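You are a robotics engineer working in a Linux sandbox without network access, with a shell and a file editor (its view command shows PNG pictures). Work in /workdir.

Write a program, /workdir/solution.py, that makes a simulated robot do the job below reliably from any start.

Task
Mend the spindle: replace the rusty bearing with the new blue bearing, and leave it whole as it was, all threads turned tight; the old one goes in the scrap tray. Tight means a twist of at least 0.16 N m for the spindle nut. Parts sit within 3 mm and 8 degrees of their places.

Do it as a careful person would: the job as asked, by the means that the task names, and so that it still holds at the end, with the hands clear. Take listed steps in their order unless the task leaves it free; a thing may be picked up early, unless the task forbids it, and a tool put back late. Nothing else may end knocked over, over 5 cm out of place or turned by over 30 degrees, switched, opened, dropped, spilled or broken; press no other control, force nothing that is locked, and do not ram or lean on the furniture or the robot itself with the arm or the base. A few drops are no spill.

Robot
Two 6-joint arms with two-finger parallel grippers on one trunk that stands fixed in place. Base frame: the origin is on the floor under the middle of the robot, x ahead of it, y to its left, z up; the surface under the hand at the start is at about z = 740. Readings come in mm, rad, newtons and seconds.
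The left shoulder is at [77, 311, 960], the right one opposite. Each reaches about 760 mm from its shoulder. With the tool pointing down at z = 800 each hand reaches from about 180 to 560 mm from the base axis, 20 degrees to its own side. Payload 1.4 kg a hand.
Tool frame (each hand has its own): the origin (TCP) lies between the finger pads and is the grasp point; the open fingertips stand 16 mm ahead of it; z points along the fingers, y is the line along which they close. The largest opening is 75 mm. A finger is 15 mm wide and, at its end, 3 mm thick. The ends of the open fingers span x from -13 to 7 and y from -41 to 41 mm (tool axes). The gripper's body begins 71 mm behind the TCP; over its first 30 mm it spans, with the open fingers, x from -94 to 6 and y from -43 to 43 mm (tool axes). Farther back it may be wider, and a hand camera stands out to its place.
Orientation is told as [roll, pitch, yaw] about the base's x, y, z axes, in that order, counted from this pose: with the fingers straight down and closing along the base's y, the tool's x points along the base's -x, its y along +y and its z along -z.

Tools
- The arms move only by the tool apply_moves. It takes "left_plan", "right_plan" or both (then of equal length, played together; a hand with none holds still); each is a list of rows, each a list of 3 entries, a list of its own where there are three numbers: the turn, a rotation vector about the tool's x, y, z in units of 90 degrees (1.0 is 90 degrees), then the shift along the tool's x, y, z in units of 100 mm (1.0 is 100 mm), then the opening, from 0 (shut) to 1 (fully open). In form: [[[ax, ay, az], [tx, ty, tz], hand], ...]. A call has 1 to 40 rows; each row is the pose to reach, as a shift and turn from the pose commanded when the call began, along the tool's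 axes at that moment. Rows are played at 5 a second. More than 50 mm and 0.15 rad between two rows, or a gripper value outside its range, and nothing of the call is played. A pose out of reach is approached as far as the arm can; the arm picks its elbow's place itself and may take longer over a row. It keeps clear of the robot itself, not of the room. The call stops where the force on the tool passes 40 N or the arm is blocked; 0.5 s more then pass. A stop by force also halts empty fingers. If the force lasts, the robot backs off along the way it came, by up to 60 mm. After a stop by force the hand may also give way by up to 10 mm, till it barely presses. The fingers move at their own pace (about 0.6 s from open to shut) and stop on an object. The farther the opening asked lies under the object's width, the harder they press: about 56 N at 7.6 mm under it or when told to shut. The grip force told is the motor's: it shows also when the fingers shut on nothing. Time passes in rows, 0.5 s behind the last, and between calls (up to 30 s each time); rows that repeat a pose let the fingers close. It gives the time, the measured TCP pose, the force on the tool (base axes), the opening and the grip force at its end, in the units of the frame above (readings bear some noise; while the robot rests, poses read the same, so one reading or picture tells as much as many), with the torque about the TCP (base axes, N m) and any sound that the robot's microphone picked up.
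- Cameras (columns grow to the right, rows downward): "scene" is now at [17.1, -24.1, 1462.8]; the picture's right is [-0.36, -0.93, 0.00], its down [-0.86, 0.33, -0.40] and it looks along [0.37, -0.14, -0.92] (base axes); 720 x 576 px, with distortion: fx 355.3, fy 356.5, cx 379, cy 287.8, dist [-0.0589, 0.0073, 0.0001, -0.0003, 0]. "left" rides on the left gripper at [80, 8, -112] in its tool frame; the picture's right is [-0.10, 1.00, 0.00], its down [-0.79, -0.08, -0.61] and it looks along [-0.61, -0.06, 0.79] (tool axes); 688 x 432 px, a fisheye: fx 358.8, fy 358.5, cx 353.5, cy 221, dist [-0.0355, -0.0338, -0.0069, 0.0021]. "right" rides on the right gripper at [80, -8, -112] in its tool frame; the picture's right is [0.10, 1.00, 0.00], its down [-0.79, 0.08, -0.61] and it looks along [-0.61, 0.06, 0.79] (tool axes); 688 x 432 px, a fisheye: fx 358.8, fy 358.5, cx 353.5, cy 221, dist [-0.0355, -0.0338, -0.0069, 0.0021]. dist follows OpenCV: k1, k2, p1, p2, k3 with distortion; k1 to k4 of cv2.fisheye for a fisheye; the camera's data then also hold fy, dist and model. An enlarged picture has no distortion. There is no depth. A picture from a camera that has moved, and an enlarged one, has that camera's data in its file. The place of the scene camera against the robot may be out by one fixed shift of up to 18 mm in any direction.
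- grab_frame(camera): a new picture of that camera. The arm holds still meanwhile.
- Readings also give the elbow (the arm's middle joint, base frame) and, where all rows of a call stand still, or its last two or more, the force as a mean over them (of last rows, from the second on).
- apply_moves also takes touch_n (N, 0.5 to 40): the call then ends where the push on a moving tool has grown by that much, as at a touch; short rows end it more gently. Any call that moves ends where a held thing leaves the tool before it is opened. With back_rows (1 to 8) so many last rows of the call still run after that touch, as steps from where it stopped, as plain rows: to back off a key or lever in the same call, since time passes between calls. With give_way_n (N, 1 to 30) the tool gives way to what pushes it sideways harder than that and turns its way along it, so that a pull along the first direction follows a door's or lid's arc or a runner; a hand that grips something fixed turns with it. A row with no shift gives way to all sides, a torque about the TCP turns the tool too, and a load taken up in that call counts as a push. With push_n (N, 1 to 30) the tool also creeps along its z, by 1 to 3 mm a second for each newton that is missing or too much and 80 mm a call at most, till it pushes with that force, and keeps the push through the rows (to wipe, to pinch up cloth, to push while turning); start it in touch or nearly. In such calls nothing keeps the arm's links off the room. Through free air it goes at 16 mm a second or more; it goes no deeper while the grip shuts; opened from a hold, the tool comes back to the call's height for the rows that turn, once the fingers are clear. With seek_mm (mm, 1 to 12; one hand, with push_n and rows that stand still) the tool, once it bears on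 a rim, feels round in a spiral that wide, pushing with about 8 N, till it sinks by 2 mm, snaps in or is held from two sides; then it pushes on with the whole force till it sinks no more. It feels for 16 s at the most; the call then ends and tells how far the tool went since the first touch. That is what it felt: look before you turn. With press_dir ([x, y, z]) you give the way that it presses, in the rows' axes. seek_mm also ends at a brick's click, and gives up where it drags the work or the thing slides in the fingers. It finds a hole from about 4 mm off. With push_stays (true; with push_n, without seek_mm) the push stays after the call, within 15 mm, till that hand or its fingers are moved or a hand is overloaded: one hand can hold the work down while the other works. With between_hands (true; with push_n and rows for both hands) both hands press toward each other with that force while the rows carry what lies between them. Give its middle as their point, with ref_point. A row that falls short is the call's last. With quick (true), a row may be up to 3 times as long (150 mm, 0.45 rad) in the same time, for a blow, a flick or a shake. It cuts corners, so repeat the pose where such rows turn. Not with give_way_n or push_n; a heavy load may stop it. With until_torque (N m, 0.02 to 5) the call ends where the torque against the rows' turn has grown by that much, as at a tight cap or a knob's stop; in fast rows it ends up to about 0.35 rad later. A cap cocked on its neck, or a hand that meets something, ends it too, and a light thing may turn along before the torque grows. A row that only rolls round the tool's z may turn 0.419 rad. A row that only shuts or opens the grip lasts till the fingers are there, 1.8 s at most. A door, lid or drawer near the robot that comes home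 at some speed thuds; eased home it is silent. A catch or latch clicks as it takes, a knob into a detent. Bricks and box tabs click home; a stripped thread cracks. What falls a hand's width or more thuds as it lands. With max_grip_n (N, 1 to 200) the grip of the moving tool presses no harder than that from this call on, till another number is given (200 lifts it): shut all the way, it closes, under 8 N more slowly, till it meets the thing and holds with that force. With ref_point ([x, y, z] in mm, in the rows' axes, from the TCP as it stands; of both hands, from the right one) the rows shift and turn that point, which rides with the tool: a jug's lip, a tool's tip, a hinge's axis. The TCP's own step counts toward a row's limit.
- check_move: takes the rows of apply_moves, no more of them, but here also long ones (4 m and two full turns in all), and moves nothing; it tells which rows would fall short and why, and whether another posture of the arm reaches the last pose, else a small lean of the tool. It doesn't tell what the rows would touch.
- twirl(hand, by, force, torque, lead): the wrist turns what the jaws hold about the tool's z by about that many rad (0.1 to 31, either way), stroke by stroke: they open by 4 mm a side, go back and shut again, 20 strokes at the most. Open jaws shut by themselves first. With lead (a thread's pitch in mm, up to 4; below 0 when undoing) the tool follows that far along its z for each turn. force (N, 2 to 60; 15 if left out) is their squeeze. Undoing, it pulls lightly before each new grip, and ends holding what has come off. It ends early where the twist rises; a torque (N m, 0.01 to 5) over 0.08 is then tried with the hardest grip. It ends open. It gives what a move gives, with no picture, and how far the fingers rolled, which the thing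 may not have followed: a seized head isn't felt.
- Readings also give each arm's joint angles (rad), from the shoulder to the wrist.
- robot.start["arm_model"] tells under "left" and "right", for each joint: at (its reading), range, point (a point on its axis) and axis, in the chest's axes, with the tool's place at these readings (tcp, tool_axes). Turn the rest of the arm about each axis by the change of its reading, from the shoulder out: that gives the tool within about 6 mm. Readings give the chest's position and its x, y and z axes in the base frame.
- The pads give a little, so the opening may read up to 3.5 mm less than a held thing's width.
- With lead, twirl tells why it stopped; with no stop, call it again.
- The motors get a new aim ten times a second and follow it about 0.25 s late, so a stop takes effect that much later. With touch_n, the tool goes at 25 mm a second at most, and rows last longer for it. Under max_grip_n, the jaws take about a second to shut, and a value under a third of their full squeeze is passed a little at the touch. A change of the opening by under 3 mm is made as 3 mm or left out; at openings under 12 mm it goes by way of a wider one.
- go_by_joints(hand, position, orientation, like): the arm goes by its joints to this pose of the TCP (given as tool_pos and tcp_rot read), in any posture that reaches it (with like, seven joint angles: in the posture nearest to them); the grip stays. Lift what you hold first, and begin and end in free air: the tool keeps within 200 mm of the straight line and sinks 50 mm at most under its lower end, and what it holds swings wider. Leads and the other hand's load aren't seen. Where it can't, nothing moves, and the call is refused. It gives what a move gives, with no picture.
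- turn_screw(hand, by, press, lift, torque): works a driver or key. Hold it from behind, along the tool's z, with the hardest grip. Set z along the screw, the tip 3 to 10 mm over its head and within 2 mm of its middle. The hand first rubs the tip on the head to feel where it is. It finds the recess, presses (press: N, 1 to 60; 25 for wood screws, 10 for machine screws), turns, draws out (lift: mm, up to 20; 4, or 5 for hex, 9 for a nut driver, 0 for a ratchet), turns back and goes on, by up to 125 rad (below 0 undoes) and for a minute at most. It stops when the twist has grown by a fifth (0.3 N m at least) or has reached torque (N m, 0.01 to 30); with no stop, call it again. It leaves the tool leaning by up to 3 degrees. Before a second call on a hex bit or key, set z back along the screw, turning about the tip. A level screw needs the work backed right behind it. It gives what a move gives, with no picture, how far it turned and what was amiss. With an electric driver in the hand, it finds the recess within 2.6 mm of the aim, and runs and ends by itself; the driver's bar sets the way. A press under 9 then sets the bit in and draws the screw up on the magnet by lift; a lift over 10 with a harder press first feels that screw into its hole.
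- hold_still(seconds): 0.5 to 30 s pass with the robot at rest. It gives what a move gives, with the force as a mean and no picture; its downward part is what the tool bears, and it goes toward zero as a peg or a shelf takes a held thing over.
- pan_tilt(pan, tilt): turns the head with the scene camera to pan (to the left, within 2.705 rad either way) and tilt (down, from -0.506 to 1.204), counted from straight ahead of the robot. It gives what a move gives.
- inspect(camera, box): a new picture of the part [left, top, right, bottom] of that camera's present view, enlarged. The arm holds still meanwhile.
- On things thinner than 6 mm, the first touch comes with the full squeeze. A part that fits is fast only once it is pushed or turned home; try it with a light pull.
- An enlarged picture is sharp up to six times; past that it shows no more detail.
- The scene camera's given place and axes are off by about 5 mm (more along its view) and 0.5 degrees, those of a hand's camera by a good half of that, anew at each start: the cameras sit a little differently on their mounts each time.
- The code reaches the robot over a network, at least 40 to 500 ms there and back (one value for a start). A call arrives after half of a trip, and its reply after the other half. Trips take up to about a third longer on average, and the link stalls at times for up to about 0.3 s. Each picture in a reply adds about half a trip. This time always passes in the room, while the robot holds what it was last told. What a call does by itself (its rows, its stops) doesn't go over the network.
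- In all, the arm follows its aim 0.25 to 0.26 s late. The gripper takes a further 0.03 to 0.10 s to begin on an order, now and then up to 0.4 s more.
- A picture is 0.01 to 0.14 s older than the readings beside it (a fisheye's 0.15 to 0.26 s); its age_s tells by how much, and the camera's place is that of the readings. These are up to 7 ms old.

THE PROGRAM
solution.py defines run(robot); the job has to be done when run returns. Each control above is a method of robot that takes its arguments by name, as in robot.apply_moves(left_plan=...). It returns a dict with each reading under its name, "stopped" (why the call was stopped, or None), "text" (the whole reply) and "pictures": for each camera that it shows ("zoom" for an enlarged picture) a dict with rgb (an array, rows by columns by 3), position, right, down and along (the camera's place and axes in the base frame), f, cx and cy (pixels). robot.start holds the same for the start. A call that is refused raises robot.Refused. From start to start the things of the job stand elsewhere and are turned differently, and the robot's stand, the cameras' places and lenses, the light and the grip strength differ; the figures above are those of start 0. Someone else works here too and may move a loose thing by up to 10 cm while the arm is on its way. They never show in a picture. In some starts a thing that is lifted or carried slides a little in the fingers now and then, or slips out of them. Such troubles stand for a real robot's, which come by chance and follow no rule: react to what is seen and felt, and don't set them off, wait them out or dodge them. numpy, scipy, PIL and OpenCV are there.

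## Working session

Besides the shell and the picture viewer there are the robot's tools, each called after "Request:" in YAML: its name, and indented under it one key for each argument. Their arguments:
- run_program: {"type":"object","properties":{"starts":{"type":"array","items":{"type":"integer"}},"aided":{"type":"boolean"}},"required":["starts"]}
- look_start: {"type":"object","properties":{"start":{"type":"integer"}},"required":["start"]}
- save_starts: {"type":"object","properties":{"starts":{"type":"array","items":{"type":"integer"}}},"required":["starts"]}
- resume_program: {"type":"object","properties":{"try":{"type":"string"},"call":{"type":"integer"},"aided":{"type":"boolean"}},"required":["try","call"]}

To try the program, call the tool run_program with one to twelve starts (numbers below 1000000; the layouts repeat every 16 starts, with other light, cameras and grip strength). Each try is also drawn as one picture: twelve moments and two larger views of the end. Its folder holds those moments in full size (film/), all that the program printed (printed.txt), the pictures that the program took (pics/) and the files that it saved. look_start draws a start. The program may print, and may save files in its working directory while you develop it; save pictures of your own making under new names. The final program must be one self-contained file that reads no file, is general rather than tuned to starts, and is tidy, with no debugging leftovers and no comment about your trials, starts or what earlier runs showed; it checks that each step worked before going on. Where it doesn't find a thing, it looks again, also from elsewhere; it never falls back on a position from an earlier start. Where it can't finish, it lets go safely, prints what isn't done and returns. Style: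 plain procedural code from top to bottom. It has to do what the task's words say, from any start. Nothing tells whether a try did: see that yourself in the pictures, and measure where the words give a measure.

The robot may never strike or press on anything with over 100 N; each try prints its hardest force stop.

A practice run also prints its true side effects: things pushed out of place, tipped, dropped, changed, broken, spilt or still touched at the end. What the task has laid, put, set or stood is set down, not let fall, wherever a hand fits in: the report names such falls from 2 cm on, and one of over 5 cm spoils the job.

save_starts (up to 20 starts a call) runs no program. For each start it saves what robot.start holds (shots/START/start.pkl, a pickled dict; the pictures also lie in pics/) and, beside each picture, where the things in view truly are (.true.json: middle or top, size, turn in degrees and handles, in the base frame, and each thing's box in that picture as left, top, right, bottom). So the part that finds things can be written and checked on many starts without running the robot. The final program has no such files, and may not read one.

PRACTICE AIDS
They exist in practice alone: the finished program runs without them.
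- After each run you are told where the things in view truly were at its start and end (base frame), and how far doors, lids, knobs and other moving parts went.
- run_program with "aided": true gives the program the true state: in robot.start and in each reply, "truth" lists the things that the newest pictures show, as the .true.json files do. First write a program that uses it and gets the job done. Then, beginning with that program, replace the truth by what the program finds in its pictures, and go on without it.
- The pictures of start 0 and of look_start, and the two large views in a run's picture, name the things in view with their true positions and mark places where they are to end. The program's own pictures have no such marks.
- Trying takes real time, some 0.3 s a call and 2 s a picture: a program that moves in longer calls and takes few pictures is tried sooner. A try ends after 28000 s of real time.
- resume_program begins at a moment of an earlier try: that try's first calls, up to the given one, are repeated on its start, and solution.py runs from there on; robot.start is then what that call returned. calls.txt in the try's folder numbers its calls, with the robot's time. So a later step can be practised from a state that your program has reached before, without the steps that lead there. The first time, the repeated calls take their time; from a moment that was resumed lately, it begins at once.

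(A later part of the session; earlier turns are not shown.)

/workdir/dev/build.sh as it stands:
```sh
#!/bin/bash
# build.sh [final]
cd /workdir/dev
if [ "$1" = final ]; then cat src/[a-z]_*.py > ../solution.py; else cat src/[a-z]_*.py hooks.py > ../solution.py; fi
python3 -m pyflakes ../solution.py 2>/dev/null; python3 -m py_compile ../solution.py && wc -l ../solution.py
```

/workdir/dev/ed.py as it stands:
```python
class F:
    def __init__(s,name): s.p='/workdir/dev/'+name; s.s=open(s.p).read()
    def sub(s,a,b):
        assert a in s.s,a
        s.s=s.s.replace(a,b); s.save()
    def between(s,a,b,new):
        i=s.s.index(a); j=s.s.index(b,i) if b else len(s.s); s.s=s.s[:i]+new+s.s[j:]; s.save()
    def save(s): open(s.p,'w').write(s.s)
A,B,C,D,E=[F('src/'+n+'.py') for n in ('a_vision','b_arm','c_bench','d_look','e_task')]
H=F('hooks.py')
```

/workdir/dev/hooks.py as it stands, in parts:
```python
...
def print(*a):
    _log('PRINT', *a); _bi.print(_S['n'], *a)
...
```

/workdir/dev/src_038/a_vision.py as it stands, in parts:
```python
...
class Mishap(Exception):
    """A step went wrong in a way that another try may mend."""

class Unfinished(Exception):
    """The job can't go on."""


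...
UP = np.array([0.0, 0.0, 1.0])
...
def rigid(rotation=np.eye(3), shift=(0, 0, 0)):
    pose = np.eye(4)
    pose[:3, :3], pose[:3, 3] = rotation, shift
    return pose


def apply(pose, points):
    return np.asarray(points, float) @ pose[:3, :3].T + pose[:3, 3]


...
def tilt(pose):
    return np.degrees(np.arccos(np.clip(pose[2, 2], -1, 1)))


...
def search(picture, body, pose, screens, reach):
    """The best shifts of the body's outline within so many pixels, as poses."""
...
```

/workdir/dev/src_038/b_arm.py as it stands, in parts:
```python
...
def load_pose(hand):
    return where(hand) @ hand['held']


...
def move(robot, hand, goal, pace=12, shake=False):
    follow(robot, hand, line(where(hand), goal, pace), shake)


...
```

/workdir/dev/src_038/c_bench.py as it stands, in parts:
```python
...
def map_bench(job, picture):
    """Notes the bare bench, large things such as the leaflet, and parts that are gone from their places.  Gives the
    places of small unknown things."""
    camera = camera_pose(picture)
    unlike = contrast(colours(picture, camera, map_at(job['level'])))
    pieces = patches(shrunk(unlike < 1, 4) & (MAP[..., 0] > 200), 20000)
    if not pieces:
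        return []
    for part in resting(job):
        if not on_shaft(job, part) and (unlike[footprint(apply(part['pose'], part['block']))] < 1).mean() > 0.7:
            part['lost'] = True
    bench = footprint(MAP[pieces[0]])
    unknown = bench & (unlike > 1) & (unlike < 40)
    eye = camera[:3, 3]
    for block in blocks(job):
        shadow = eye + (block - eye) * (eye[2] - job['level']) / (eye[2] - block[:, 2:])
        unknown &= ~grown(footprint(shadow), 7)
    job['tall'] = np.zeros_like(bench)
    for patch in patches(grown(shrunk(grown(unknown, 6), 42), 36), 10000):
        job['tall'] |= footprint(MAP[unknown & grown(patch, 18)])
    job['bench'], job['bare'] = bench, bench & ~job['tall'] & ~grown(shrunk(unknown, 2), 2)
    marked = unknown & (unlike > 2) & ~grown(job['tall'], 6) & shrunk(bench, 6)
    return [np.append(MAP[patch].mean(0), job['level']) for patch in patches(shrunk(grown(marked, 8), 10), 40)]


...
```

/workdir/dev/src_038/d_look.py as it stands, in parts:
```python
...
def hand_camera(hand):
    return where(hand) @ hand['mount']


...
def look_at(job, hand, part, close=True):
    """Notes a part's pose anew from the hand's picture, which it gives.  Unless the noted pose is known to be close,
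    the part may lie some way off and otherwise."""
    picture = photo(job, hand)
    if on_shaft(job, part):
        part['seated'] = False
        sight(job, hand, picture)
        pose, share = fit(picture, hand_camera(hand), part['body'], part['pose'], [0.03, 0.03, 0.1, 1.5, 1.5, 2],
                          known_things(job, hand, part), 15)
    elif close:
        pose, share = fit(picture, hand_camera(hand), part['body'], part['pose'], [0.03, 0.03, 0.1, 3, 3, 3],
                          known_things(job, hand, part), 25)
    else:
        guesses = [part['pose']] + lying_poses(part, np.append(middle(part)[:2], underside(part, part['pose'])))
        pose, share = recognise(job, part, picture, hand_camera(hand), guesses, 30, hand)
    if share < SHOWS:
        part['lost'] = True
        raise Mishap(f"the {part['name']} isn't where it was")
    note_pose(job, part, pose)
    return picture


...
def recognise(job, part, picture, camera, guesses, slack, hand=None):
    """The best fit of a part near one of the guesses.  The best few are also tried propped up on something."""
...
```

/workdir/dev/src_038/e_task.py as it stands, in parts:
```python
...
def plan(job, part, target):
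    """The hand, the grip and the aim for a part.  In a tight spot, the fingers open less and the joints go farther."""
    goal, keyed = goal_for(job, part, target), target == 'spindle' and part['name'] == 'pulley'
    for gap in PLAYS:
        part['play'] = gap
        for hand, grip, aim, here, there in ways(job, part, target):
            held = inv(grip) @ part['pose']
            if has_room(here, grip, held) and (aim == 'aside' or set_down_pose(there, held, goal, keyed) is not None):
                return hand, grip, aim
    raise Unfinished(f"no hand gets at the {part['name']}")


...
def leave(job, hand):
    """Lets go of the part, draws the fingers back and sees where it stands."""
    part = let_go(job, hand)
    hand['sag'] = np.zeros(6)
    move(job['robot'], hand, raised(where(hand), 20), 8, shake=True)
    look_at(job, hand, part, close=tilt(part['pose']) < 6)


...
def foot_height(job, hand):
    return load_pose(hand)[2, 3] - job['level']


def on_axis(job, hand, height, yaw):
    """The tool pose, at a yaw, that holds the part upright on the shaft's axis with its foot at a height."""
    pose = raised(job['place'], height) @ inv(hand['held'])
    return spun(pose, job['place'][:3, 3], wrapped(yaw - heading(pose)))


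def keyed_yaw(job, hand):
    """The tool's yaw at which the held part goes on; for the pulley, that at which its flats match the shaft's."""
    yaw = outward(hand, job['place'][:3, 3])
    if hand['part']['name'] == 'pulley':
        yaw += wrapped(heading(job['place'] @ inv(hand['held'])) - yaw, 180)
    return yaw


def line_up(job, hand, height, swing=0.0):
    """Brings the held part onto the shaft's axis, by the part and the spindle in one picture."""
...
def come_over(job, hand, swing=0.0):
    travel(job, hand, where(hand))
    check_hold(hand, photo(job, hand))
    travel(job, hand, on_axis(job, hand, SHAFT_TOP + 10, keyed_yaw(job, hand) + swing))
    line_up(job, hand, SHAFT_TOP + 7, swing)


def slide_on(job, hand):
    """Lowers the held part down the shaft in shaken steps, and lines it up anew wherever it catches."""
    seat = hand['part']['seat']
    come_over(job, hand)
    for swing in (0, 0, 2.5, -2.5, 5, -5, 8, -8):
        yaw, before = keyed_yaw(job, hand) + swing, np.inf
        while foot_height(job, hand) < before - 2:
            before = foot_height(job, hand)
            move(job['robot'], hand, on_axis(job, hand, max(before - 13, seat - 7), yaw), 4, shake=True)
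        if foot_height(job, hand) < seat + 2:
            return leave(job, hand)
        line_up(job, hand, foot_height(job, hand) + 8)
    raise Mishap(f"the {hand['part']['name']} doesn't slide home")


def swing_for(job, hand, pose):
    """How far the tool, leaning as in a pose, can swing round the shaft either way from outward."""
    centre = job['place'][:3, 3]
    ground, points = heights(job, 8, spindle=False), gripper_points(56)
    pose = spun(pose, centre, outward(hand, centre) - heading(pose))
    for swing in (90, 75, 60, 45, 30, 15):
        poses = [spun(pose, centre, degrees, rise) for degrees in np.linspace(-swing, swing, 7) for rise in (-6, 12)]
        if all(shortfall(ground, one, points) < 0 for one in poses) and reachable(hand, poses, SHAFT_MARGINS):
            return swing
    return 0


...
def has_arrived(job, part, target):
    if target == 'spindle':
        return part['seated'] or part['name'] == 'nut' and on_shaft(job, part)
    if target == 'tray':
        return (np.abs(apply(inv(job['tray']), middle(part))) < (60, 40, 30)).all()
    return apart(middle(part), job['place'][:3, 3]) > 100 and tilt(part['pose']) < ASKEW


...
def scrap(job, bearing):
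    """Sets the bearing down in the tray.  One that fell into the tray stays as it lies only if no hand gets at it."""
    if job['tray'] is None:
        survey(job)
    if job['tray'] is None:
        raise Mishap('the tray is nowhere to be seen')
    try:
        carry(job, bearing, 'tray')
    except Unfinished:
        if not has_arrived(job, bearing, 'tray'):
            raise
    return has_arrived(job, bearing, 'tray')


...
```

Request:
run_program:
  starts: [112,113,114,115,116,117,121,123,125,127,130,132]
  aided: true

```text
start 112: the program ran to its end; ended at 1496 s after 450 calls; force stops 0; side effects: none; picture: runs/039_start112/film.png
truly, at the start (base frame, mm): blue bearing middle [273.0, 11.0, 746.0], turned 130.0 degrees; spindle housing middle [380.0, 50.0, 807.0], turned -90.0 degrees; belt pulley middle [380.0, 50.0, 841.0], turned -90.0 degrees; spindle nut middle [380.0, 50.0, 861.0], turned -90.0 degrees; scrap tray top [432.0, -107.0, 744.0], turned -133.0 degrees; scrap tray middle [432.0, -107.0, 753.0], turned -133.0 degrees
truly, at the end (base frame, mm): bearing spacer middle [380.0, 50.0, 806.0], turned -100.0 degrees; blue bearing middle [380.0, 50.0, 824.0], turned -90.0 degrees; spindle housing middle [380.0, 50.0, 807.0], turned -90.0 degrees; belt pulley middle [380.0, 50.0, 841.0], turned -89.0 degrees; spindle nut middle [380.0, 50.0, 861.0], turned 6.0 degrees; rusty bearing middle [435.0, -110.0, 750.0], turned -98.0 degrees; scrap tray top [432.0, -107.0, 744.0], turned -133.0 degrees
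450 The spindle is mended.
calls 450 clock 1495.7 real 1309 cpu 84

start 113: the program ran to its end; ended at 1526 s after 473 calls; force stops 0; side effects: none; picture: runs/039_start113/film.png
truly, at the start (base frame, mm): blue bearing middle [526.0, 247.0, 746.0], turned 56.0 degrees; spindle housing middle [430.0, 200.0, 807.0], turned -90.0 degrees; belt pulley middle [430.0, 200.0, 841.0], turned -90.0 degrees; spindle nut middle [430.0, 200.0, 861.0], turned -90.0 degrees; scrap tray top [510.0, -100.0, 744.0], turned -90.0 degrees; scrap tray middle [510.0, -100.0, 753.0], turned -90.0 degrees
truly, at the end (base frame, mm): spindle housing middle [430.0, 200.0, 807.0], turned -90.0 degrees; belt pulley middle [430.0, 200.0, 841.0], turned -90.0 degrees; spindle nut middle [430.0, 200.0, 861.0], turned -9.0 degrees; rusty bearing middle [512.0, -101.0, 750.0], turned -132.0 degrees; scrap tray top [510.0, -100.0, 744.0], turned -90.0 degrees
473 The spindle is mended.
calls 473 clock 1525.8 real 1385 cpu 107

start 114: the program ran to its end; ended at 1565 s after 482 calls; force stops 0; side effects: none; picture: runs/039_start114/film.png
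truly, at the start (base frame, mm): blue bearing middle [427.0, 198.0, 746.0], turned 139.0 degrees; spindle housing middle [530.0, 200.0, 807.0], turned -90.0 degrees; belt pulley middle [530.0, 200.0, 841.0], turned -90.0 degrees; spindle nut middle [530.0, 200.0, 861.0], turned -90.0 degrees; scrap tray top [514.0, 55.0, 744.0], turned 179.0 degrees; scrap tray middle [514.0, 55.0, 753.0], turned 179.0 degrees
truly, at the end (base frame, mm): blue bearing middle [530.0, 200.0, 788.0], turned 156.0 degrees; blue bearing middle [530.0, 200.0, 824.0], turned -91.0 degrees; spindle housing middle [531.0, 200.0, 807.0], turned -90.0 degrees; belt pulley middle [530.0, 200.0, 841.0], turned -90.0 degrees; spindle nut middle [530.0, 200.0, 861.0], turned 0.0 degrees; rusty bearing middle [518.0, 53.0, 750.0], turned -106.0 degrees; scrap tray top [514.0, 55.0, 744.0], turned 179.0 degrees
216 Trying again: the new bearing isn't where it was
482 The spindle is mended.
calls 482 clock 1565.0 real 1399 cpu 91

start 115: the program ran to its end; ended at 1525 s after 474 calls; force stops 0; side effects: none; picture: runs/039_start115/film.png
truly, at the start (base frame, mm): blue bearing middle [386.0, 203.0, 746.0], turned 63.0 degrees; spindle housing middle [480.0, 250.0, 807.0], turned -90.0 degrees; belt pulley middle [480.0, 250.0, 841.0], turned -90.0 degrees; spindle nut middle [480.0, 250.0, 861.0], turned -90.0 degrees; scrap tray top [516.0, 45.0, 744.0], turned -175.0 degrees; scrap tray middle [516.0, 45.0, 753.0], turned -175.0 degrees
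truly, at the end (base frame, mm): spindle housing middle [481.0, 250.0, 807.0], turned -89.0 degrees; belt pulley middle [480.0, 250.0, 841.0], turned -90.0 degrees; spindle nut middle [480.0, 250.0, 861.0], turned 15.0 degrees; rusty bearing middle [522.0, 40.0, 750.0], turned -112.0 degrees; scrap tray top [516.0, 45.0, 744.0], turned -175.0 degrees
335 Trying again: the pulley slipped out of the fingers
369 Trying again: the nut isn't where it was
474 The spindle is mended.
calls 474 clock 1525.3 real 1366 cpu 104

start 116: the program ran to its end; ended at 1948 s after 598 calls; force stops 0; side effects: none; picture: runs/039_start116/film.png
truly, at the start (base frame, mm): blue bearing middle [556.0, -224.0, 746.0], turned 163.0 degrees; spindle housing middle [530.0, 100.0, 807.0], turned -90.0 degrees; belt pulley middle [530.0, 100.0, 841.0], turned -90.0 degrees; spindle nut middle [530.0, 100.0, 861.0], turned -90.0 degrees; scrap tray top [385.0, -54.0, 744.0], turned -86.0 degrees; scrap tray middle [385.0, -54.0, 753.0], turned -86.0 degrees
truly, at the end (base frame, mm): blue bearing middle [530.0, 100.0, 788.0], turned -160.0 degrees; spindle housing middle [531.0, 100.0, 807.0], turned -89.0 degrees; belt pulley middle [530.0, 100.0, 841.0], turned -91.0 degrees; spindle nut middle [530.0, 100.0, 861.0], turned -13.0 degrees; rusty bearing middle [385.0, -56.0, 750.0], turned -110.0 degrees; scrap tray top [385.0, -54.0, 744.0], turned -86.0 degrees
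246 Trying again: the lower bearing slipped out of the fingers
598 The spindle is mended.
calls 598 clock 1947.9 real 1603 cpu 114

start 117: the program ran to its end; ended at 1634 s after 484 calls; force stops 0; side effects: none; picture: runs/039_start117/film.png
truly, at the start (base frame, mm): blue bearing middle [445.0, 32.0, 746.0], turned 136.0 degrees; spindle housing middle [380.0, 100.0, 807.0], turned -90.0 degrees; belt pulley middle [380.0, 100.0, 841.0], turned -90.0 degrees; spindle nut middle [380.0, 100.0, 861.0], turned -90.0 degrees; scrap tray top [460.0, -200.0, 744.0], turned -90.0 degrees; scrap tray middle [460.0, -200.0, 753.0], turned -90.0 degrees; spindle leaflet middle [642.0, 113.0, 873.0], turned -80.0 degrees
truly, at the end (base frame, mm): blue bearing middle [380.0, 100.0, 788.0], turned 119.0 degrees; spindle housing middle [380.0, 100.0, 807.0], turned -90.0 degrees; belt pulley middle [380.0, 100.0, 841.0], turned -91.0 degrees; spindle nut middle [380.0, 100.0, 861.0], turned -10.0 degrees; rusty bearing middle [460.0, -203.0, 750.0], turned -173.0 degrees; scrap tray top [460.0, -200.0, 744.0], turned -90.0 degrees; scrap tray middle [460.0, -200.0, 753.0], turned -90.0 degrees
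484 The spindle is mended.
calls 484 clock 1633.9 real 1379 cpu 105

start 121: the program ran to its end; ended at 1718 s after 564 calls; force stops 0; side effects: none; picture: runs/039_start121/film.png
truly, at the start (base frame, mm): blue bearing middle [604.0, -10.0, 746.0], turned 144.0 degrees; spindle housing middle [530.0, 150.0, 807.0], turned -90.0 degrees; belt pulley middle [530.0, 150.0, 841.0], turned -90.0 degrees; spindle nut middle [530.0, 150.0, 861.0], turned -90.0 degrees; scrap tray top [452.0, -153.0, 744.0], turned 62.0 degrees; scrap tray middle [452.0, -153.0, 753.0], turned 62.0 degrees
truly, at the end (base frame, mm): blue bearing middle [530.0, 150.0, 788.0], turned 156.0 degrees; spindle housing middle [530.0, 150.0, 807.0], turned -90.0 degrees; belt pulley middle [530.0, 150.0, 841.0], turned -90.0 degrees; spindle nut middle [530.0, 150.0, 861.0], turned -27.0 degrees; rusty bearing middle [455.0, -156.0, 750.0], turned -120.0 degrees; scrap tray top [452.0, -153.0, 744.0], turned 62.0 degrees
564 The spindle is mended.
calls 564 clock 1717.5 real 1439 cpu 90

start 123: the program ran to its end; ended at 1854 s after 604 calls; force stops 0; side effects: none; picture: runs/039_start123/film.png
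truly, at the start (base frame, mm): blue bearing middle [429.0, -46.0, 746.0], turned 80.0 degrees; spindle housing middle [530.0, 250.0, 807.0], turned -90.0 degrees; belt pulley middle [530.0, 250.0, 841.0], turned -90.0 degrees; spindle nut middle [530.0, 250.0, 861.0], turned -90.0 degrees; scrap tray top [449.0, 113.0, 744.0], turned -169.0 degrees; scrap tray middle [449.0, 113.0, 753.0], turned -169.0 degrees
truly, at the end (base frame, mm): blue bearing middle [530.0, 250.0, 788.0], turned 116.0 degrees; blue bearing middle [530.0, 250.0, 824.0], turned -90.0 degrees; spindle housing middle [530.0, 250.0, 807.0], turned -89.0 degrees; belt pulley middle [530.0, 250.0, 841.0], turned -94.0 degrees; spindle nut middle [530.0, 250.0, 861.0], turned 10.0 degrees; rusty bearing middle [451.0, 112.0, 750.0], turned -109.0 degrees; scrap tray top [449.0, 113.0, 744.0], turned -169.0 degrees
410 Trying again: the pulley doesn't slide home
604 The spindle is mended.
calls 604 clock 1854.3 real 1636 cpu 109

start 125: the program ran to its end; ended at 1598 s after 474 calls; force stops 0; side effects: none; picture: runs/039_start125/film.png
truly, at the start (base frame, mm): blue bearing middle [317.0, -33.0, 746.0], turned 9.0 degrees; spindle housing middle [430.0, 50.0, 807.0], turned -90.0 degrees; belt pulley middle [430.0, 50.0, 841.0], turned -90.0 degrees; spindle nut middle [430.0, 50.0, 861.0], turned -90.0 degrees; scrap tray top [494.0, -82.0, 744.0], turned -13.0 degrees; scrap tray middle [494.0, -82.0, 753.0], turned -13.0 degrees
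truly, at the end (base frame, mm): bearing spacer middle [430.0, 50.0, 806.0], turned -87.0 degrees; spindle housing middle [430.0, 50.0, 807.0], turned -89.0 degrees; belt pulley middle [430.0, 50.0, 841.0], turned -90.0 degrees; spindle nut middle [430.0, 50.0, 861.0], turned 7.0 degrees; rusty bearing middle [500.0, -86.0, 750.0], turned -97.0 degrees; scrap tray top [494.0, -82.0, 744.0], turned -13.0 degrees
474 The spindle is mended.
calls 474 clock 1598.3 real 1344 cpu 80

start 127: the program ran to its end; ended at 1636 s after 496 calls; force stops 0; side effects: none; picture: runs/039_start127/film.png
truly, at the start (base frame, mm): blue bearing middle [358.0, -95.0, 746.0], turned -135.0 degrees; spindle housing middle [430.0, 100.0, 807.0], turned -90.0 degrees; belt pulley middle [430.0, 100.0, 841.0], turned -90.0 degrees; spindle nut middle [430.0, 100.0, 861.0], turned -90.0 degrees; scrap tray top [510.0, -200.0, 744.0], turned -90.0 degrees; scrap tray middle [510.0, -200.0, 753.0], turned -90.0 degrees
truly, at the end (base frame, mm): blue bearing middle [430.0, 100.0, 788.0], turned -110.0 degrees; spindle housing middle [431.0, 100.0, 807.0], turned -90.0 degrees; belt pulley middle [430.0, 100.0, 841.0], turned -90.0 degrees; spindle nut middle [430.0, 100.0, 861.0], turned -21.0 degrees; rusty bearing middle [510.0, -202.0, 750.0], turned -133.0 degrees; scrap tray top [510.0, -200.0, 744.0], turned -90.0 degrees; scrap tray middle [510.0, -200.0, 753.0], turned -90.0 degrees
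496 The spindle is mended.
calls 496 clock 1635.8 real 1466 cpu 110

start 130: the program ran to its end; ended at 1570 s after 502 calls; force stops 0; side effects: none; picture: runs/039_start130/film.png
truly, at the start (base frame, mm): blue bearing middle [427.0, 198.0, 746.0], turned 139.0 degrees; spindle housing middle [530.0, 200.0, 807.0], turned -90.0 degrees; belt pulley middle [530.0, 200.0, 841.0], turned -90.0 degrees; spindle nut middle [530.0, 200.0, 861.0], turned -90.0 degrees; scrap tray top [514.0, 55.0, 744.0], turned 179.0 degrees; scrap tray middle [514.0, 55.0, 753.0], turned 179.0 degrees
truly, at the end (base frame, mm): blue bearing middle [530.0, 200.0, 788.0], turned 143.0 degrees; blue bearing middle [530.0, 200.0, 824.0], turned -92.0 degrees; spindle housing middle [531.0, 200.0, 807.0], turned -91.0 degrees; belt pulley middle [530.0, 200.0, 841.0], turned -90.0 degrees; spindle nut middle [530.0, 200.0, 861.0], turned -5.0 degrees; rusty bearing middle [515.0, 55.0, 750.0], turned -106.0 degrees; scrap tray top [514.0, 55.0, 744.0], turned 179.0 degrees
292 Trying again: the upper bearing slipped out of the fingers
502 The spindle is mended.
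calls 502 clock 1569.6 real 1349 cpu 89

start 132: the program ran to its end; ended at 1164 s after 376 calls; force stops 0; side effects: none; picture: runs/039_start132/film.png
truly, at the start (base frame, mm): blue bearing middle [556.0, -224.0, 746.0], turned 163.0 degrees; spindle housing middle [530.0, 100.0, 807.0], turned -90.0 degrees; belt pulley middle [530.0, 100.0, 841.0], turned -90.0 degrees; spindle nut middle [530.0, 100.0, 861.0], turned -90.0 degrees; scrap tray top [385.0, -54.0, 744.0], turned -86.0 degrees; scrap tray middle [385.0, -54.0, 753.0], turned -86.0 degrees
truly, at the end (base frame, mm): blue bearing middle [530.0, 100.0, 788.0], turned -160.0 degrees; bearing spacer middle [530.0, 100.0, 806.0], turned -91.0 degrees; blue bearing middle [530.0, 100.0, 824.0], turned -89.0 degrees; spindle housing middle [621.0, 250.0, 767.0], turned -76.0 degrees; belt pulley middle [441.0, 181.0, 751.0], turned -85.0 degrees; spindle nut middle [502.0, 219.0, 747.0], turned -147.0 degrees; rusty bearing middle [387.0, -57.0, 750.0], turned -114.0 degrees; scrap tray top [385.0, -54.0, 744.0], turned -86.0 degrees
375 Giving up: no hand gets at the housing
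376 Not done: build the spindle up; tighten the nut
calls 376 clock 1163.6 real 1007 cpu 83
```

```bash
cd /workdir/runs/039_start132; grep -n "housing" log.txt | cut -c1-170 | tail -32; tail -22 log.txt | cut -c1-180
```

```text
2:   1    1.5        truth spindle housing (530.0, 100.0, 807.0) -90.0 0
212: 165  499.3  carry housing aside
218: 168  506.6   note_pose housing [ 0.4 -0.3 39.7] tilt 0.1 yaw -0.1 seated True
220: 168  506.6   take left housing
225: 171  514.8    note_pose housing [ 0.4 -0.2 39.7] tilt 0.1 yaw -0.1 seated True
229: 174  526.5          truth spindle housing (524.0, 102.0, 892.0) -90.0 2
234: 176  533.9          truth spindle housing (568.0, 217.0, 827.0) -76.0 1
238: 178  538.4           truth spindle housing (568.0, 217.0, 775.0) -76.0 1
239: 179  541.5           truth spindle housing (569.0, 217.0, 775.0) -76.0 1
240: 180  544.6           truth spindle housing (571.0, 216.0, 777.0) -76.0 1
242: 181  548.5           truth spindle housing (577.0, 215.0, 768.0) -76.0 1
243: 182  552.0           truth spindle housing (578.0, 216.0, 768.0) -76.0 1
246: 183  553.5            truth spindle housing (578.0, 215.0, 767.0) -76.0 0
249: 185  556.9      note_pose housing [ 49.3 115.6  -0.6] tilt 0.1 yaw 13.9 seated False
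329: 227  682.6         truth spindle housing (621.0, 250.0, 767.0) -76.0 0
578: 372 1144.0  carry housing spindle
582: 375 1151.7   recognise housing 0.40 [ 91.3 123.5  27.5] tilt 90
583: 375 1151.7   note_pose housing [ 91.3 123.5  27.5] tilt 90.3 yaw -96.7 seated False
584: 375 1151.7  PRINT Giving up: no hand gets at the housing
 365 1124.7          truth blue bearing (530.0, 100.0, 853.0) -89.0 0
 365 1124.7    play False l [ -4.9   2.1 125.6] [  0.1 -25.1 -24.1] w40.8 tw0.02 foot [ -0.1  -0.1 106.5] tilt 0.0 yaw 0.2
 366 1128.3          truth blue bearing (531.0, 99.0, 842.0) -89.0 0
 366 1128.3    play False l [ -4.4   1.9 115.1] [ -0.  -25.3 -24.1] w40.8 tw0.0 foot [ 0.5 -0.4 95.9] tilt 0.3 yaw 0.2
 367 1132.0          truth blue bearing (530.0, 100.0, 833.0) -89.0 0
 367 1132.0    play False l [ -5.    1.8 105.5] [  0.1 -25.1 -24.2] w40.8 tw-0.03 foot [-0.2 -0.4 86.4] tilt 0.1 yaw 0.2
 368 1135.7    play False l [-5.2  1.4 96.6] [  0.1 -25.1 -24.2] w40.8 tw-0.02 foot [-0.3 -0.8 77.4] tilt 0.0 yaw 0.2
 369 1139.0    play False l [-4.8  2.4 96.4] [  0.1 -25.2 -24. ] w40.8 tw0.01 foot [ 0.1  0.2 77.3] tilt 0.1 yaw 0.4
 369 1139.0    leave left
 370 1140.5     jaws l [-3.8  1.8 97.1] [  0.1 -25.3 -24. ] w63.8 tw0.01
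 372 1144.0       fit sight 0.70 shift [-0.5 -0.2 -0.3] turn [-0.   0.1 -0. ]
 372 1144.0       fit look_at 0.81 shift [ 0.1 -0.4  0.4] turn [-0.1  0.  -0. ]
 372 1144.0     note_pose upper bearing [ 0.3 -0.1 77.7] tilt 0.1 yaw 0.4 seated True
 372 1144.0  carry housing spindle
 372 1144.0   plan left [ 45.2 116.2  43.9] [ -0.  -25.  -10.2] spindle
 373 1150.2   travel l [ 44.  116.   82.6] [  0.1 -25.  -10.5] w63.8 tw-0.04
 374 1151.7   jaws l [ 44.1 116.2  82.9] [  0.1 -25.  -10.5] w74.8 tw-0.03
 375 1151.7   recognise housing 0.40 [ 91.3 123.5  27.5] tilt 90
 375 1151.7   note_pose housing [ 91.3 123.5  27.5] tilt 90.3 yaw -96.7 seated False
 375 1151.7  PRINT Giving up: no hand gets at the housing
 376 1163.6  travel l [-277.8  379.1  278.1] [ 0.1  0.  19.8] w74.8 tw-0.02
 376 1163.6  PRINT Not done: build the spindle up; tighten the nut
```

```bash
cd /workdir/runs/039_start123; awk '$1>=355 && $1<=450' log.txt | grep "play\|PRINT\|truth belt" | cut -c1-170 | head -60; grep "truth belt" log.txt | tail -4
```

```text
 357 1088.4          truth belt pulley (504.0, 371.0, 752.0) -75.0 0
 358 1093.0          truth belt pulley (500.0, 370.0, 812.0) -75.0 1
 360 1098.9          truth belt pulley (528.0, 251.0, 883.0) -90.0 1
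 361 1101.9           truth belt pulley (527.0, 250.0, 880.0) -86.0 0
 362 1104.9           truth belt pulley (531.0, 249.0, 881.0) -86.0 0
 364 1108.6           truth belt pulley (530.0, 249.0, 882.0) -87.0 0
 365 1111.6           truth belt pulley (530.0, 249.0, 883.0) -88.0 0
 366 1115.2          truth belt pulley (531.0, 249.0, 872.0) -87.0 0
 366 1115.2    play False l [ -3.7   1.1 144.7] [ -0.1 -24.9  -6.4] w48.4 tw0.04 foot [  0.9   0.7 120.4] tilt 0.2 yaw 0.5
 367 1118.8          truth belt pulley (533.0, 249.0, 863.0) -87.0 0
 367 1118.8    play False l [ -2.3  -1.  135.1] [ -0.1 -25.3  -6.5] w48.4 tw0.0 foot [  2.5  -1.4 110.8] tilt 0.6 yaw 0.4
 368 1122.4          truth belt pulley (533.0, 249.0, 863.0) -87.0 1
 368 1122.4    play False l [ -2.2   0.2 134.5] [  0.1 -25.7  -6.4] w48.4 tw-0.03 foot [  2.8  -0.1 110.2] tilt 1.1 yaw 0.6
 369 1125.5           truth belt pulley (530.0, 249.0, 870.0) -87.0 1
 371 1129.4           truth belt pulley (531.0, 250.0, 869.0) -88.0 0
 372 1133.0          truth belt pulley (533.0, 250.0, 863.0) -88.0 0
 372 1133.0    play False l [ -2.1   0.5 134.9] [ -0.1 -25.8  -7.6] w48.4 tw-0.01 foot [  2.8  -0.  110.7] tilt 0.8 yaw 0.4
 373 1136.6    play False l [ -2.1   0.9 134.6] [ -0.  -26.   -7.7] w48.4 tw0.02 foot [  2.9   0.4 110.4] tilt 0.9 yaw 0.4
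 374 1139.8           truth belt pulley (531.0, 250.0, 869.0) -88.0 1
 376 1143.3           truth belt pulley (531.0, 250.0, 868.0) -89.0 0
 377 1146.9          truth belt pulley (533.0, 250.0, 863.0) -87.0 0
 377 1146.9    play False l [ -1.7   0.7 134.7] [  0.1 -26.1  -6.2] w48.4 tw0.01 foot [  3.2   0.4 110.5] tilt 0.7 yaw 2.8
 378 1150.5    play False l [ -1.7   0.4 134.4] [  0.1 -26.4  -6.2] w48.4 tw0.0 foot [  3.3   0.1 110.2] tilt 1.0 yaw 2.8
 379 1153.7           truth belt pulley (528.0, 250.0, 867.0) -89.0 1
 380 1156.7           truth belt pulley (529.0, 249.0, 870.0) -89.0 1
 382 1160.4           truth belt pulley (531.0, 250.0, 871.0) -90.0 0
 383 1164.0          truth belt pulley (533.0, 251.0, 863.0) -92.0 0
 383 1164.0    play False l [ -2.1   1.2 135.2] [  0.2 -26.2 -12.1] w48.4 tw-0.02 foot [  2.7   0.4 111.1] tilt 0.7 yaw -2.2
 384 1167.6    play False l [ -2.1   1.1 134.7] [  0.2 -26.4 -11.9] w48.4 tw-0.01 foot [  2.8   0.3 110.6] tilt 0.8 yaw -2.1
 385 1170.7           truth belt pulley (530.0, 251.0, 870.0) -90.0 1
 387 1174.7           truth belt pulley (531.0, 250.0, 870.0) -90.0 0
 388 1177.7           truth belt pulley (532.0, 250.0, 871.0) -90.0 0
 389 1180.7           truth belt pulley (529.0, 250.0, 869.0) -90.0 1
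 390 1183.7           truth belt pulley (530.0, 250.0, 870.0) -90.0 0
 391 1187.3          truth belt pulley (533.0, 249.0, 863.0) -85.0 0
 391 1187.3    play False l [ -2.   -0.4 135.5] [  0.4 -26.7  -5.2] w48.4 tw-0.06 foot [  3.   -0.6 111.4] tilt 0.8 yaw 5.3
 392 1190.9    play False l [ -2.2  -0.6 134.9] [  0.4 -27.   -5. ] w48.4 tw0.02 foot [  2.9  -0.7 110.9] tilt 1.1 yaw 5.5
 393 1194.0           truth belt pulley (529.0, 249.0, 870.0) -90.0 1
 395 1198.0           truth belt pulley (531.0, 249.0, 870.0) -91.0 0
 396 1201.6          truth belt pulley (533.0, 249.0, 863.0) -95.0 0
 396 1201.6    play False l [ -2.5  -0.5 134.9] [  0.7 -26.7 -15.7] w48.4 tw-0.01 foot [  2.4  -1.6 110.9] tilt 0.6 yaw -4.6
 397 1205.2    play False l [ -2.3   0.4 134.2] [  0.6 -27.4 -15.6] w48.4 tw-0.01 foot [  2.8  -0.7 110.2] tilt 1.1 yaw -4.5
 398 1208.4           truth belt pulley (532.0, 249.0, 871.0) -91.0 1
 400 1212.1           truth belt pulley (529.0, 250.0, 870.0) -91.0 0
 401 1215.7          truth belt pulley (532.0, 250.0, 862.0) -83.0 0
 401 1215.7    play False l [ -3.   -0.3 134.3] [  0.5 -27.3  -3. ] w48.4 tw-0.01 foot [  2.   -0.3 110.3] tilt 0.5 yaw 8.4
 402 1219.3          truth belt pulley (533.0, 250.0, 863.0) -83.0 1
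 402 1219.3    play False l [ -2.3   0.  134.3] [  0.4 -28.   -3.1] w48.4 tw-0.01 foot [  3.   -0.1 110.4] tilt 1.2 yaw 8.2
 403 1222.5           truth belt pulley (530.0, 249.0, 869.0) -91.0 1
 405 1226.2           truth belt pulley (530.0, 249.0, 869.0) -91.0 0
 406 1229.8          truth belt pulley (533.0, 249.0, 863.0) -99.0 0
 406 1229.8    play False l [ -2.7   0.6 134.3] [  0.9 -28.  -19.4] w48.4 tw0.07 foot [  2.4  -0.8 110.4] tilt 0.8 yaw -7.6
 407 1233.4    play False l [ -2.6   0.4 133.8] [  0.7 -28.4 -19.5] w48.4 tw-0.02 foot [  2.6  -1.1 109.9] tilt 1.1 yaw -7.7
 408 1236.6           truth belt pulley (531.0, 250.0, 870.0) -91.0 1
 410 1240.4           truth belt pulley (530.0, 249.0, 870.0) -91.0 0
 410 1240.4  PRINT Trying again: the pulley doesn't slide home
 411 1244.0         truth belt pulley (527.0, 248.0, 881.0) -91.0 1
 413 1251.0         truth belt pulley (491.0, 364.0, 811.0) -70.0 1
 415 1255.2          truth belt pulley (491.0, 365.0, 761.0) -70.0 1
 416 1258.2          truth belt pulley (495.0, 366.0, 763.0) -69.0 0
 458 1383.4          truth belt pulley (530.0, 250.0, 849.0) -93.0 0
 459 1387.0          truth belt pulley (530.0, 250.0, 842.0) -93.0 0
 460 1390.2          truth belt pulley (530.0, 250.0, 842.0) -94.0 0
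 461 1391.6           truth belt pulley (530.0, 250.0, 841.0) -94.0 0
```

```bash
cd /workdir/runs; python3 - <<'E'
import glob,re
for f in sorted(glob.glob('03[0-9]_start*/log.txt')):
    part=None;ev=None;lastfoot=None
    for l in open(f):
        w=l.split()
        if len(w)<3: continue
        if w[2]=='carry': part=' '.join(w[3:-1]); ev=None
        elif w[2]=='slide_on': ev=[]; lastfoot=None
        elif ev is not None and w[2]=='play': lastfoot=re.search(r'foot \[(.*?)\]',l).group(1).split()
        elif ev is not None and w[2]=='line_up' and lastfoot: ev.append('('+','.join(lastfoot)+')')
        elif ev is not None and w[2] in('leave','PRINT'):
            if ev: print(f[:12],int(f.split('start')[1].split('/')[0])%16,part,' '.join(ev[:4]))
            ev=None
E
grep -h " recognise" 03[0-9]_start*/log.txt | awk '{for(i=4;i<=NF;i++) if($i ~ /^0\.[0-9][0-9]$/){print int($i*20)/20; break}}' | sort -n | uniq -c | tr '\n' ';'; echo; grep " recognise" 03[0-9]_start*/log.txt | grep -E " 0\.(3[5-9]|4[0-9]|5[0-4]) " | cut -c1-130
```

```text
030_start11/ 11 spacer (5.5,0.4,109.8) (4.8,0.4,110.1)
030_start7/l 7 pulley (2.4,-0.1,110.5)
030_start9/l 9 housing (1.9,-2.,88.7) (3.2,0.1,88.7)
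031_start25/ 9 upper bearing (4.,-1.8,111.1) (4.2,-0.4,110.7)
032_start30/ 14 pulley (2.6,-0.1,110.3)
032_start39/ 7 new bearing (4.9,-0.7,110.6)
032_start41/ 9 new bearing (0.6,-0.8,87.) (1.2,0.1,87.4)
032_start43/ 11 pulley (2.6,-0.9,110.2)
034_start32/ 0 spacer (-0.1,-0.4,56.4)
034_start40/ 8 housing (5.,-1.2,88.7) (5.1,-2.,88.)
034_start40/ 8 pulley (2.5,-1.3,109.9)
034_start45/ 13 housing (2.9,-3.7,88.2)
034_start50/ 2 pulley (2.6,-0.4,110.)
034_start52/ 4 pulley (2.8,-1.6,109.9)
034_start57/ 9 new bearing (1.1,-1.3,87.2) (2.,0.7,87.2)
034_start59/ 11 spacer (5.1,-0.7,110.5)
034_start59/ 11 housing (3.3,-0.7,88.2)
034_start59/ 11 pulley (3.6,0.6,110.) (3.2,0.,110.2)
037_start67/ 3 pulley (2.6,-0.3,110.2) (3.,0.1,110.3)
037_start73/ 9 new bearing (2.,0.1,88.5)
037_start78/ 14 housing (3.3,-1.,89.1) (3.,-1.,88.9) (3.,-0.6,88.)
037_start78/ 14 pulley (2.4,0.1,110.4)
037_start82/ 2 pulley (2.8,-0.4,110.3)
037_start89/ 9 upper bearing (3.7,-0.6,110.5)
037_start89/ 9 pulley (2.9,-1.4,110.7) (2.9,-0.7,110.4)
037_start91/ 11 pulley (3.2,0.6,110.1) (3.3,0.2,110.6) (3.,0.2,110.4) (2.5,-0.7,110.4)
039_start121 9 housing (3.3,-0.5,89.2)
039_start123 11 housing (6.7,-0.1,89.6)
039_start123 11 pulley (2.8,-0.1,110.2) (2.9,0.4,110.4) (3.3,0.1,110.2) (2.8,0.3,110.6)
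039_start123 11 pulley (3.1,-0.3,110.5) (2.8,-0.8,110.3) (3.,-0.7,110.4)
      6 0;      4 0.05;      2 0.1;      2 0.15;      3 0.2;      6 0.25;      1 0.3;      5 0.35;      2 0.4;      6 0.5;      2 0.55;     13 0.6;    113 0.65;    134 0.7;    127 0.75;    142 0.8;     45 0.85;      1 0.95;
030_start0/log.txt: 189  695.8   recognise housing 0.36 [-46.7  46.6  24. ] tilt 67
030_start0/log.txt: 209  958.0   recognise housing 0.53 [-16.5  48.6  30.8] tilt 82
030_start13/log.txt: 139  458.5    recognise pulley 0.53 [-55.1 223.3  24.1] tilt 90
030_start13/log.txt: 142  471.8    recognise pulley 0.53 [-53.1 222.1  24.5] tilt 90
030_start13/log.txt: 145  483.6   recognise pulley 0.39 [-55.8 222.1  23.8] tilt 90
030_start13/log.txt: 148  494.9    recognise pulley 0.53 [-53.1 222.1  24.5] tilt 90
030_start13/log.txt: 151  507.4   recognise pulley 0.38 [-55.8 222.3  23.7] tilt 89
030_start13/log.txt: 154  520.1    recognise pulley 0.53 [-53.1 222.1  24.5] tilt 90
030_start13/log.txt: 157  533.3   recognise pulley 0.41 [-55.8 221.9  23.7] tilt 89
030_start6/log.txt: 274  920.6      recognise housing 0.50 [144.9 215.6  28.1] tilt 90
031_start18/log.txt:  10    7.5   recognise new bearing 0.35 [323.3  59.4  20.7] tilt 82
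031_start18/log.txt:  10    7.5   recognise new bearing 0.35 [288.  119.   23.9] tilt 84
039_start132/log.txt: 375 1151.7   recognise housing 0.40 [ 91.3 123.5  27.5] tilt 90
```

```bash
cd /workdir/dev; grep -B6 -A8 "recognise housing 0.50" ../runs/030_start6/log.txt | cut -c1-140; cat > /tmp/e.py <<'E'
from ed import *
A.sub('''class Unfinished(Exception):''','''class OutOfReach(Mishap):
    """No hand gets at a part as it seems to lie."""


class Unfinished(Exception):''')
D.sub('''    the part may lie some way off and otherwise."""''','''    the part may lie some way off and otherwise, but then has to show the more clearly."""''')
D.sub("""        pose, share = recognise(job, part, picture, hand_camera(hand), guesses, 30, hand)
""","""        pose, share = recognise(job, part, picture, hand_camera(hand), guesses, 30, hand)
        change = inv(part['pose']) @ pose
        if norm(apply(change, UP * part['height'] / 2) - UP * part['height'] / 2) > 12 or 25 < tilt(change) < 155:
            share -= 0.17
""")
E.sub("""    raise Unfinished(f"no hand gets at the {part['name']}")""","""    part['lost'] = True
    raise OutOfReach(f"no hand gets at the {part['name']}")""")
E.sub("""    except Unfinished:
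        if not has_arrived(job, bearing, 'tray'):""","""    except OutOfReach:
        if not has_arrived(job, bearing, 'tray'):""")
E.between("def slide_on(","def swing_for(",'''def slide_on(job, hand):
    """Lowers the held part down the shaft in shaken steps.  Wherever it catches, it is lined up anew and aimed a
    little against the way in which it drifted off."""
    seat, bias = hand['part']['seat'], np.zeros(3)
    come_over(job, hand)
    for swing in (0, 0, 0, 2.5, -2.5, 5, -5, 8, -8):
        yaw, before = keyed_yaw(job, hand) + swing, np.inf
        while foot_height(job, hand) < before - 2:
            before = foot_height(job, hand)
            pose = rigid(shift=bias) @ on_axis(job, hand, max(before - 13, seat - 7), yaw)
            move(job['robot'], hand, pose, 4, shake=True)
        if foot_height(job, hand) < seat + 2:
            return leave(job, hand)
        drift = (load_pose(hand) - job['place'])[:3, 3] * (1, 1, 0)
        bias = (bias - np.clip(drift, -3, 3)) / 2
        line_up(job, hand, foot_height(job, hand) + 8)
    raise Mishap(f"the {hand['part']['name']} doesn't slide home")


''')
E
PYTHONPATH=. python3 /tmp/e.py && ./build.sh final && python3 lint.py
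```

```text
 270  912.4           truth spindle housing (561.0, 388.0, 775.0) -2.0 23
 271  915.6           truth spindle housing (563.0, 388.0, 775.0) -2.0 23
 271  915.6     touch_down n2 l [134.4 236.3  49.9] [  0.2 -52.7   9. ] w53.3 tw0.01 foot [126.6 235.3  10.1] tilt 22.4 yaw 9.3
 271  915.6     leave left
 272  917.1            truth spindle housing (540.0, 386.0, 767.0) -4.0 0
 272  917.1      jaws l [135.4 236.9  51.2] [  0.1 -53.1   9. ] w75.0 tw0.0
 274  920.6      recognise housing 0.50 [144.9 215.6  28.1] tilt 90
 274  920.6      note_pose housing [144.9 215.6  28.1] tilt 89.7 yaw 108.3 seated False
 274  920.6  carry housing aside
 274  920.6   plan left [131.9 255.   37. ] [  0.   30.  108.3] aside
 276  935.3   travel l [130.6 254.9  80.3] [  0.2  30.2 108.3] w75.0 tw0.0
 277  936.6   jaws l [130.  254.6  79. ] [  0.3  30.2 108.3] w75.0 tw-0.01
 278  936.6   recognise housing 0.89 [114.6 235.4   2.2] tilt 1
 278  936.6   note_pose housing [114.6 235.4   2.2] tilt 0.9 yaw -0.0 seated False
 278  936.6   plan left [112.5 234.6  46.5] [  0.  -15.    9.5] aside
1643 ../solution.py
unused top ['run'] dups []
long []
nodoc ['run']
```

```bash
cd /workdir/dev; ./build.sh
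```

```text
1740 ../solution.py
```

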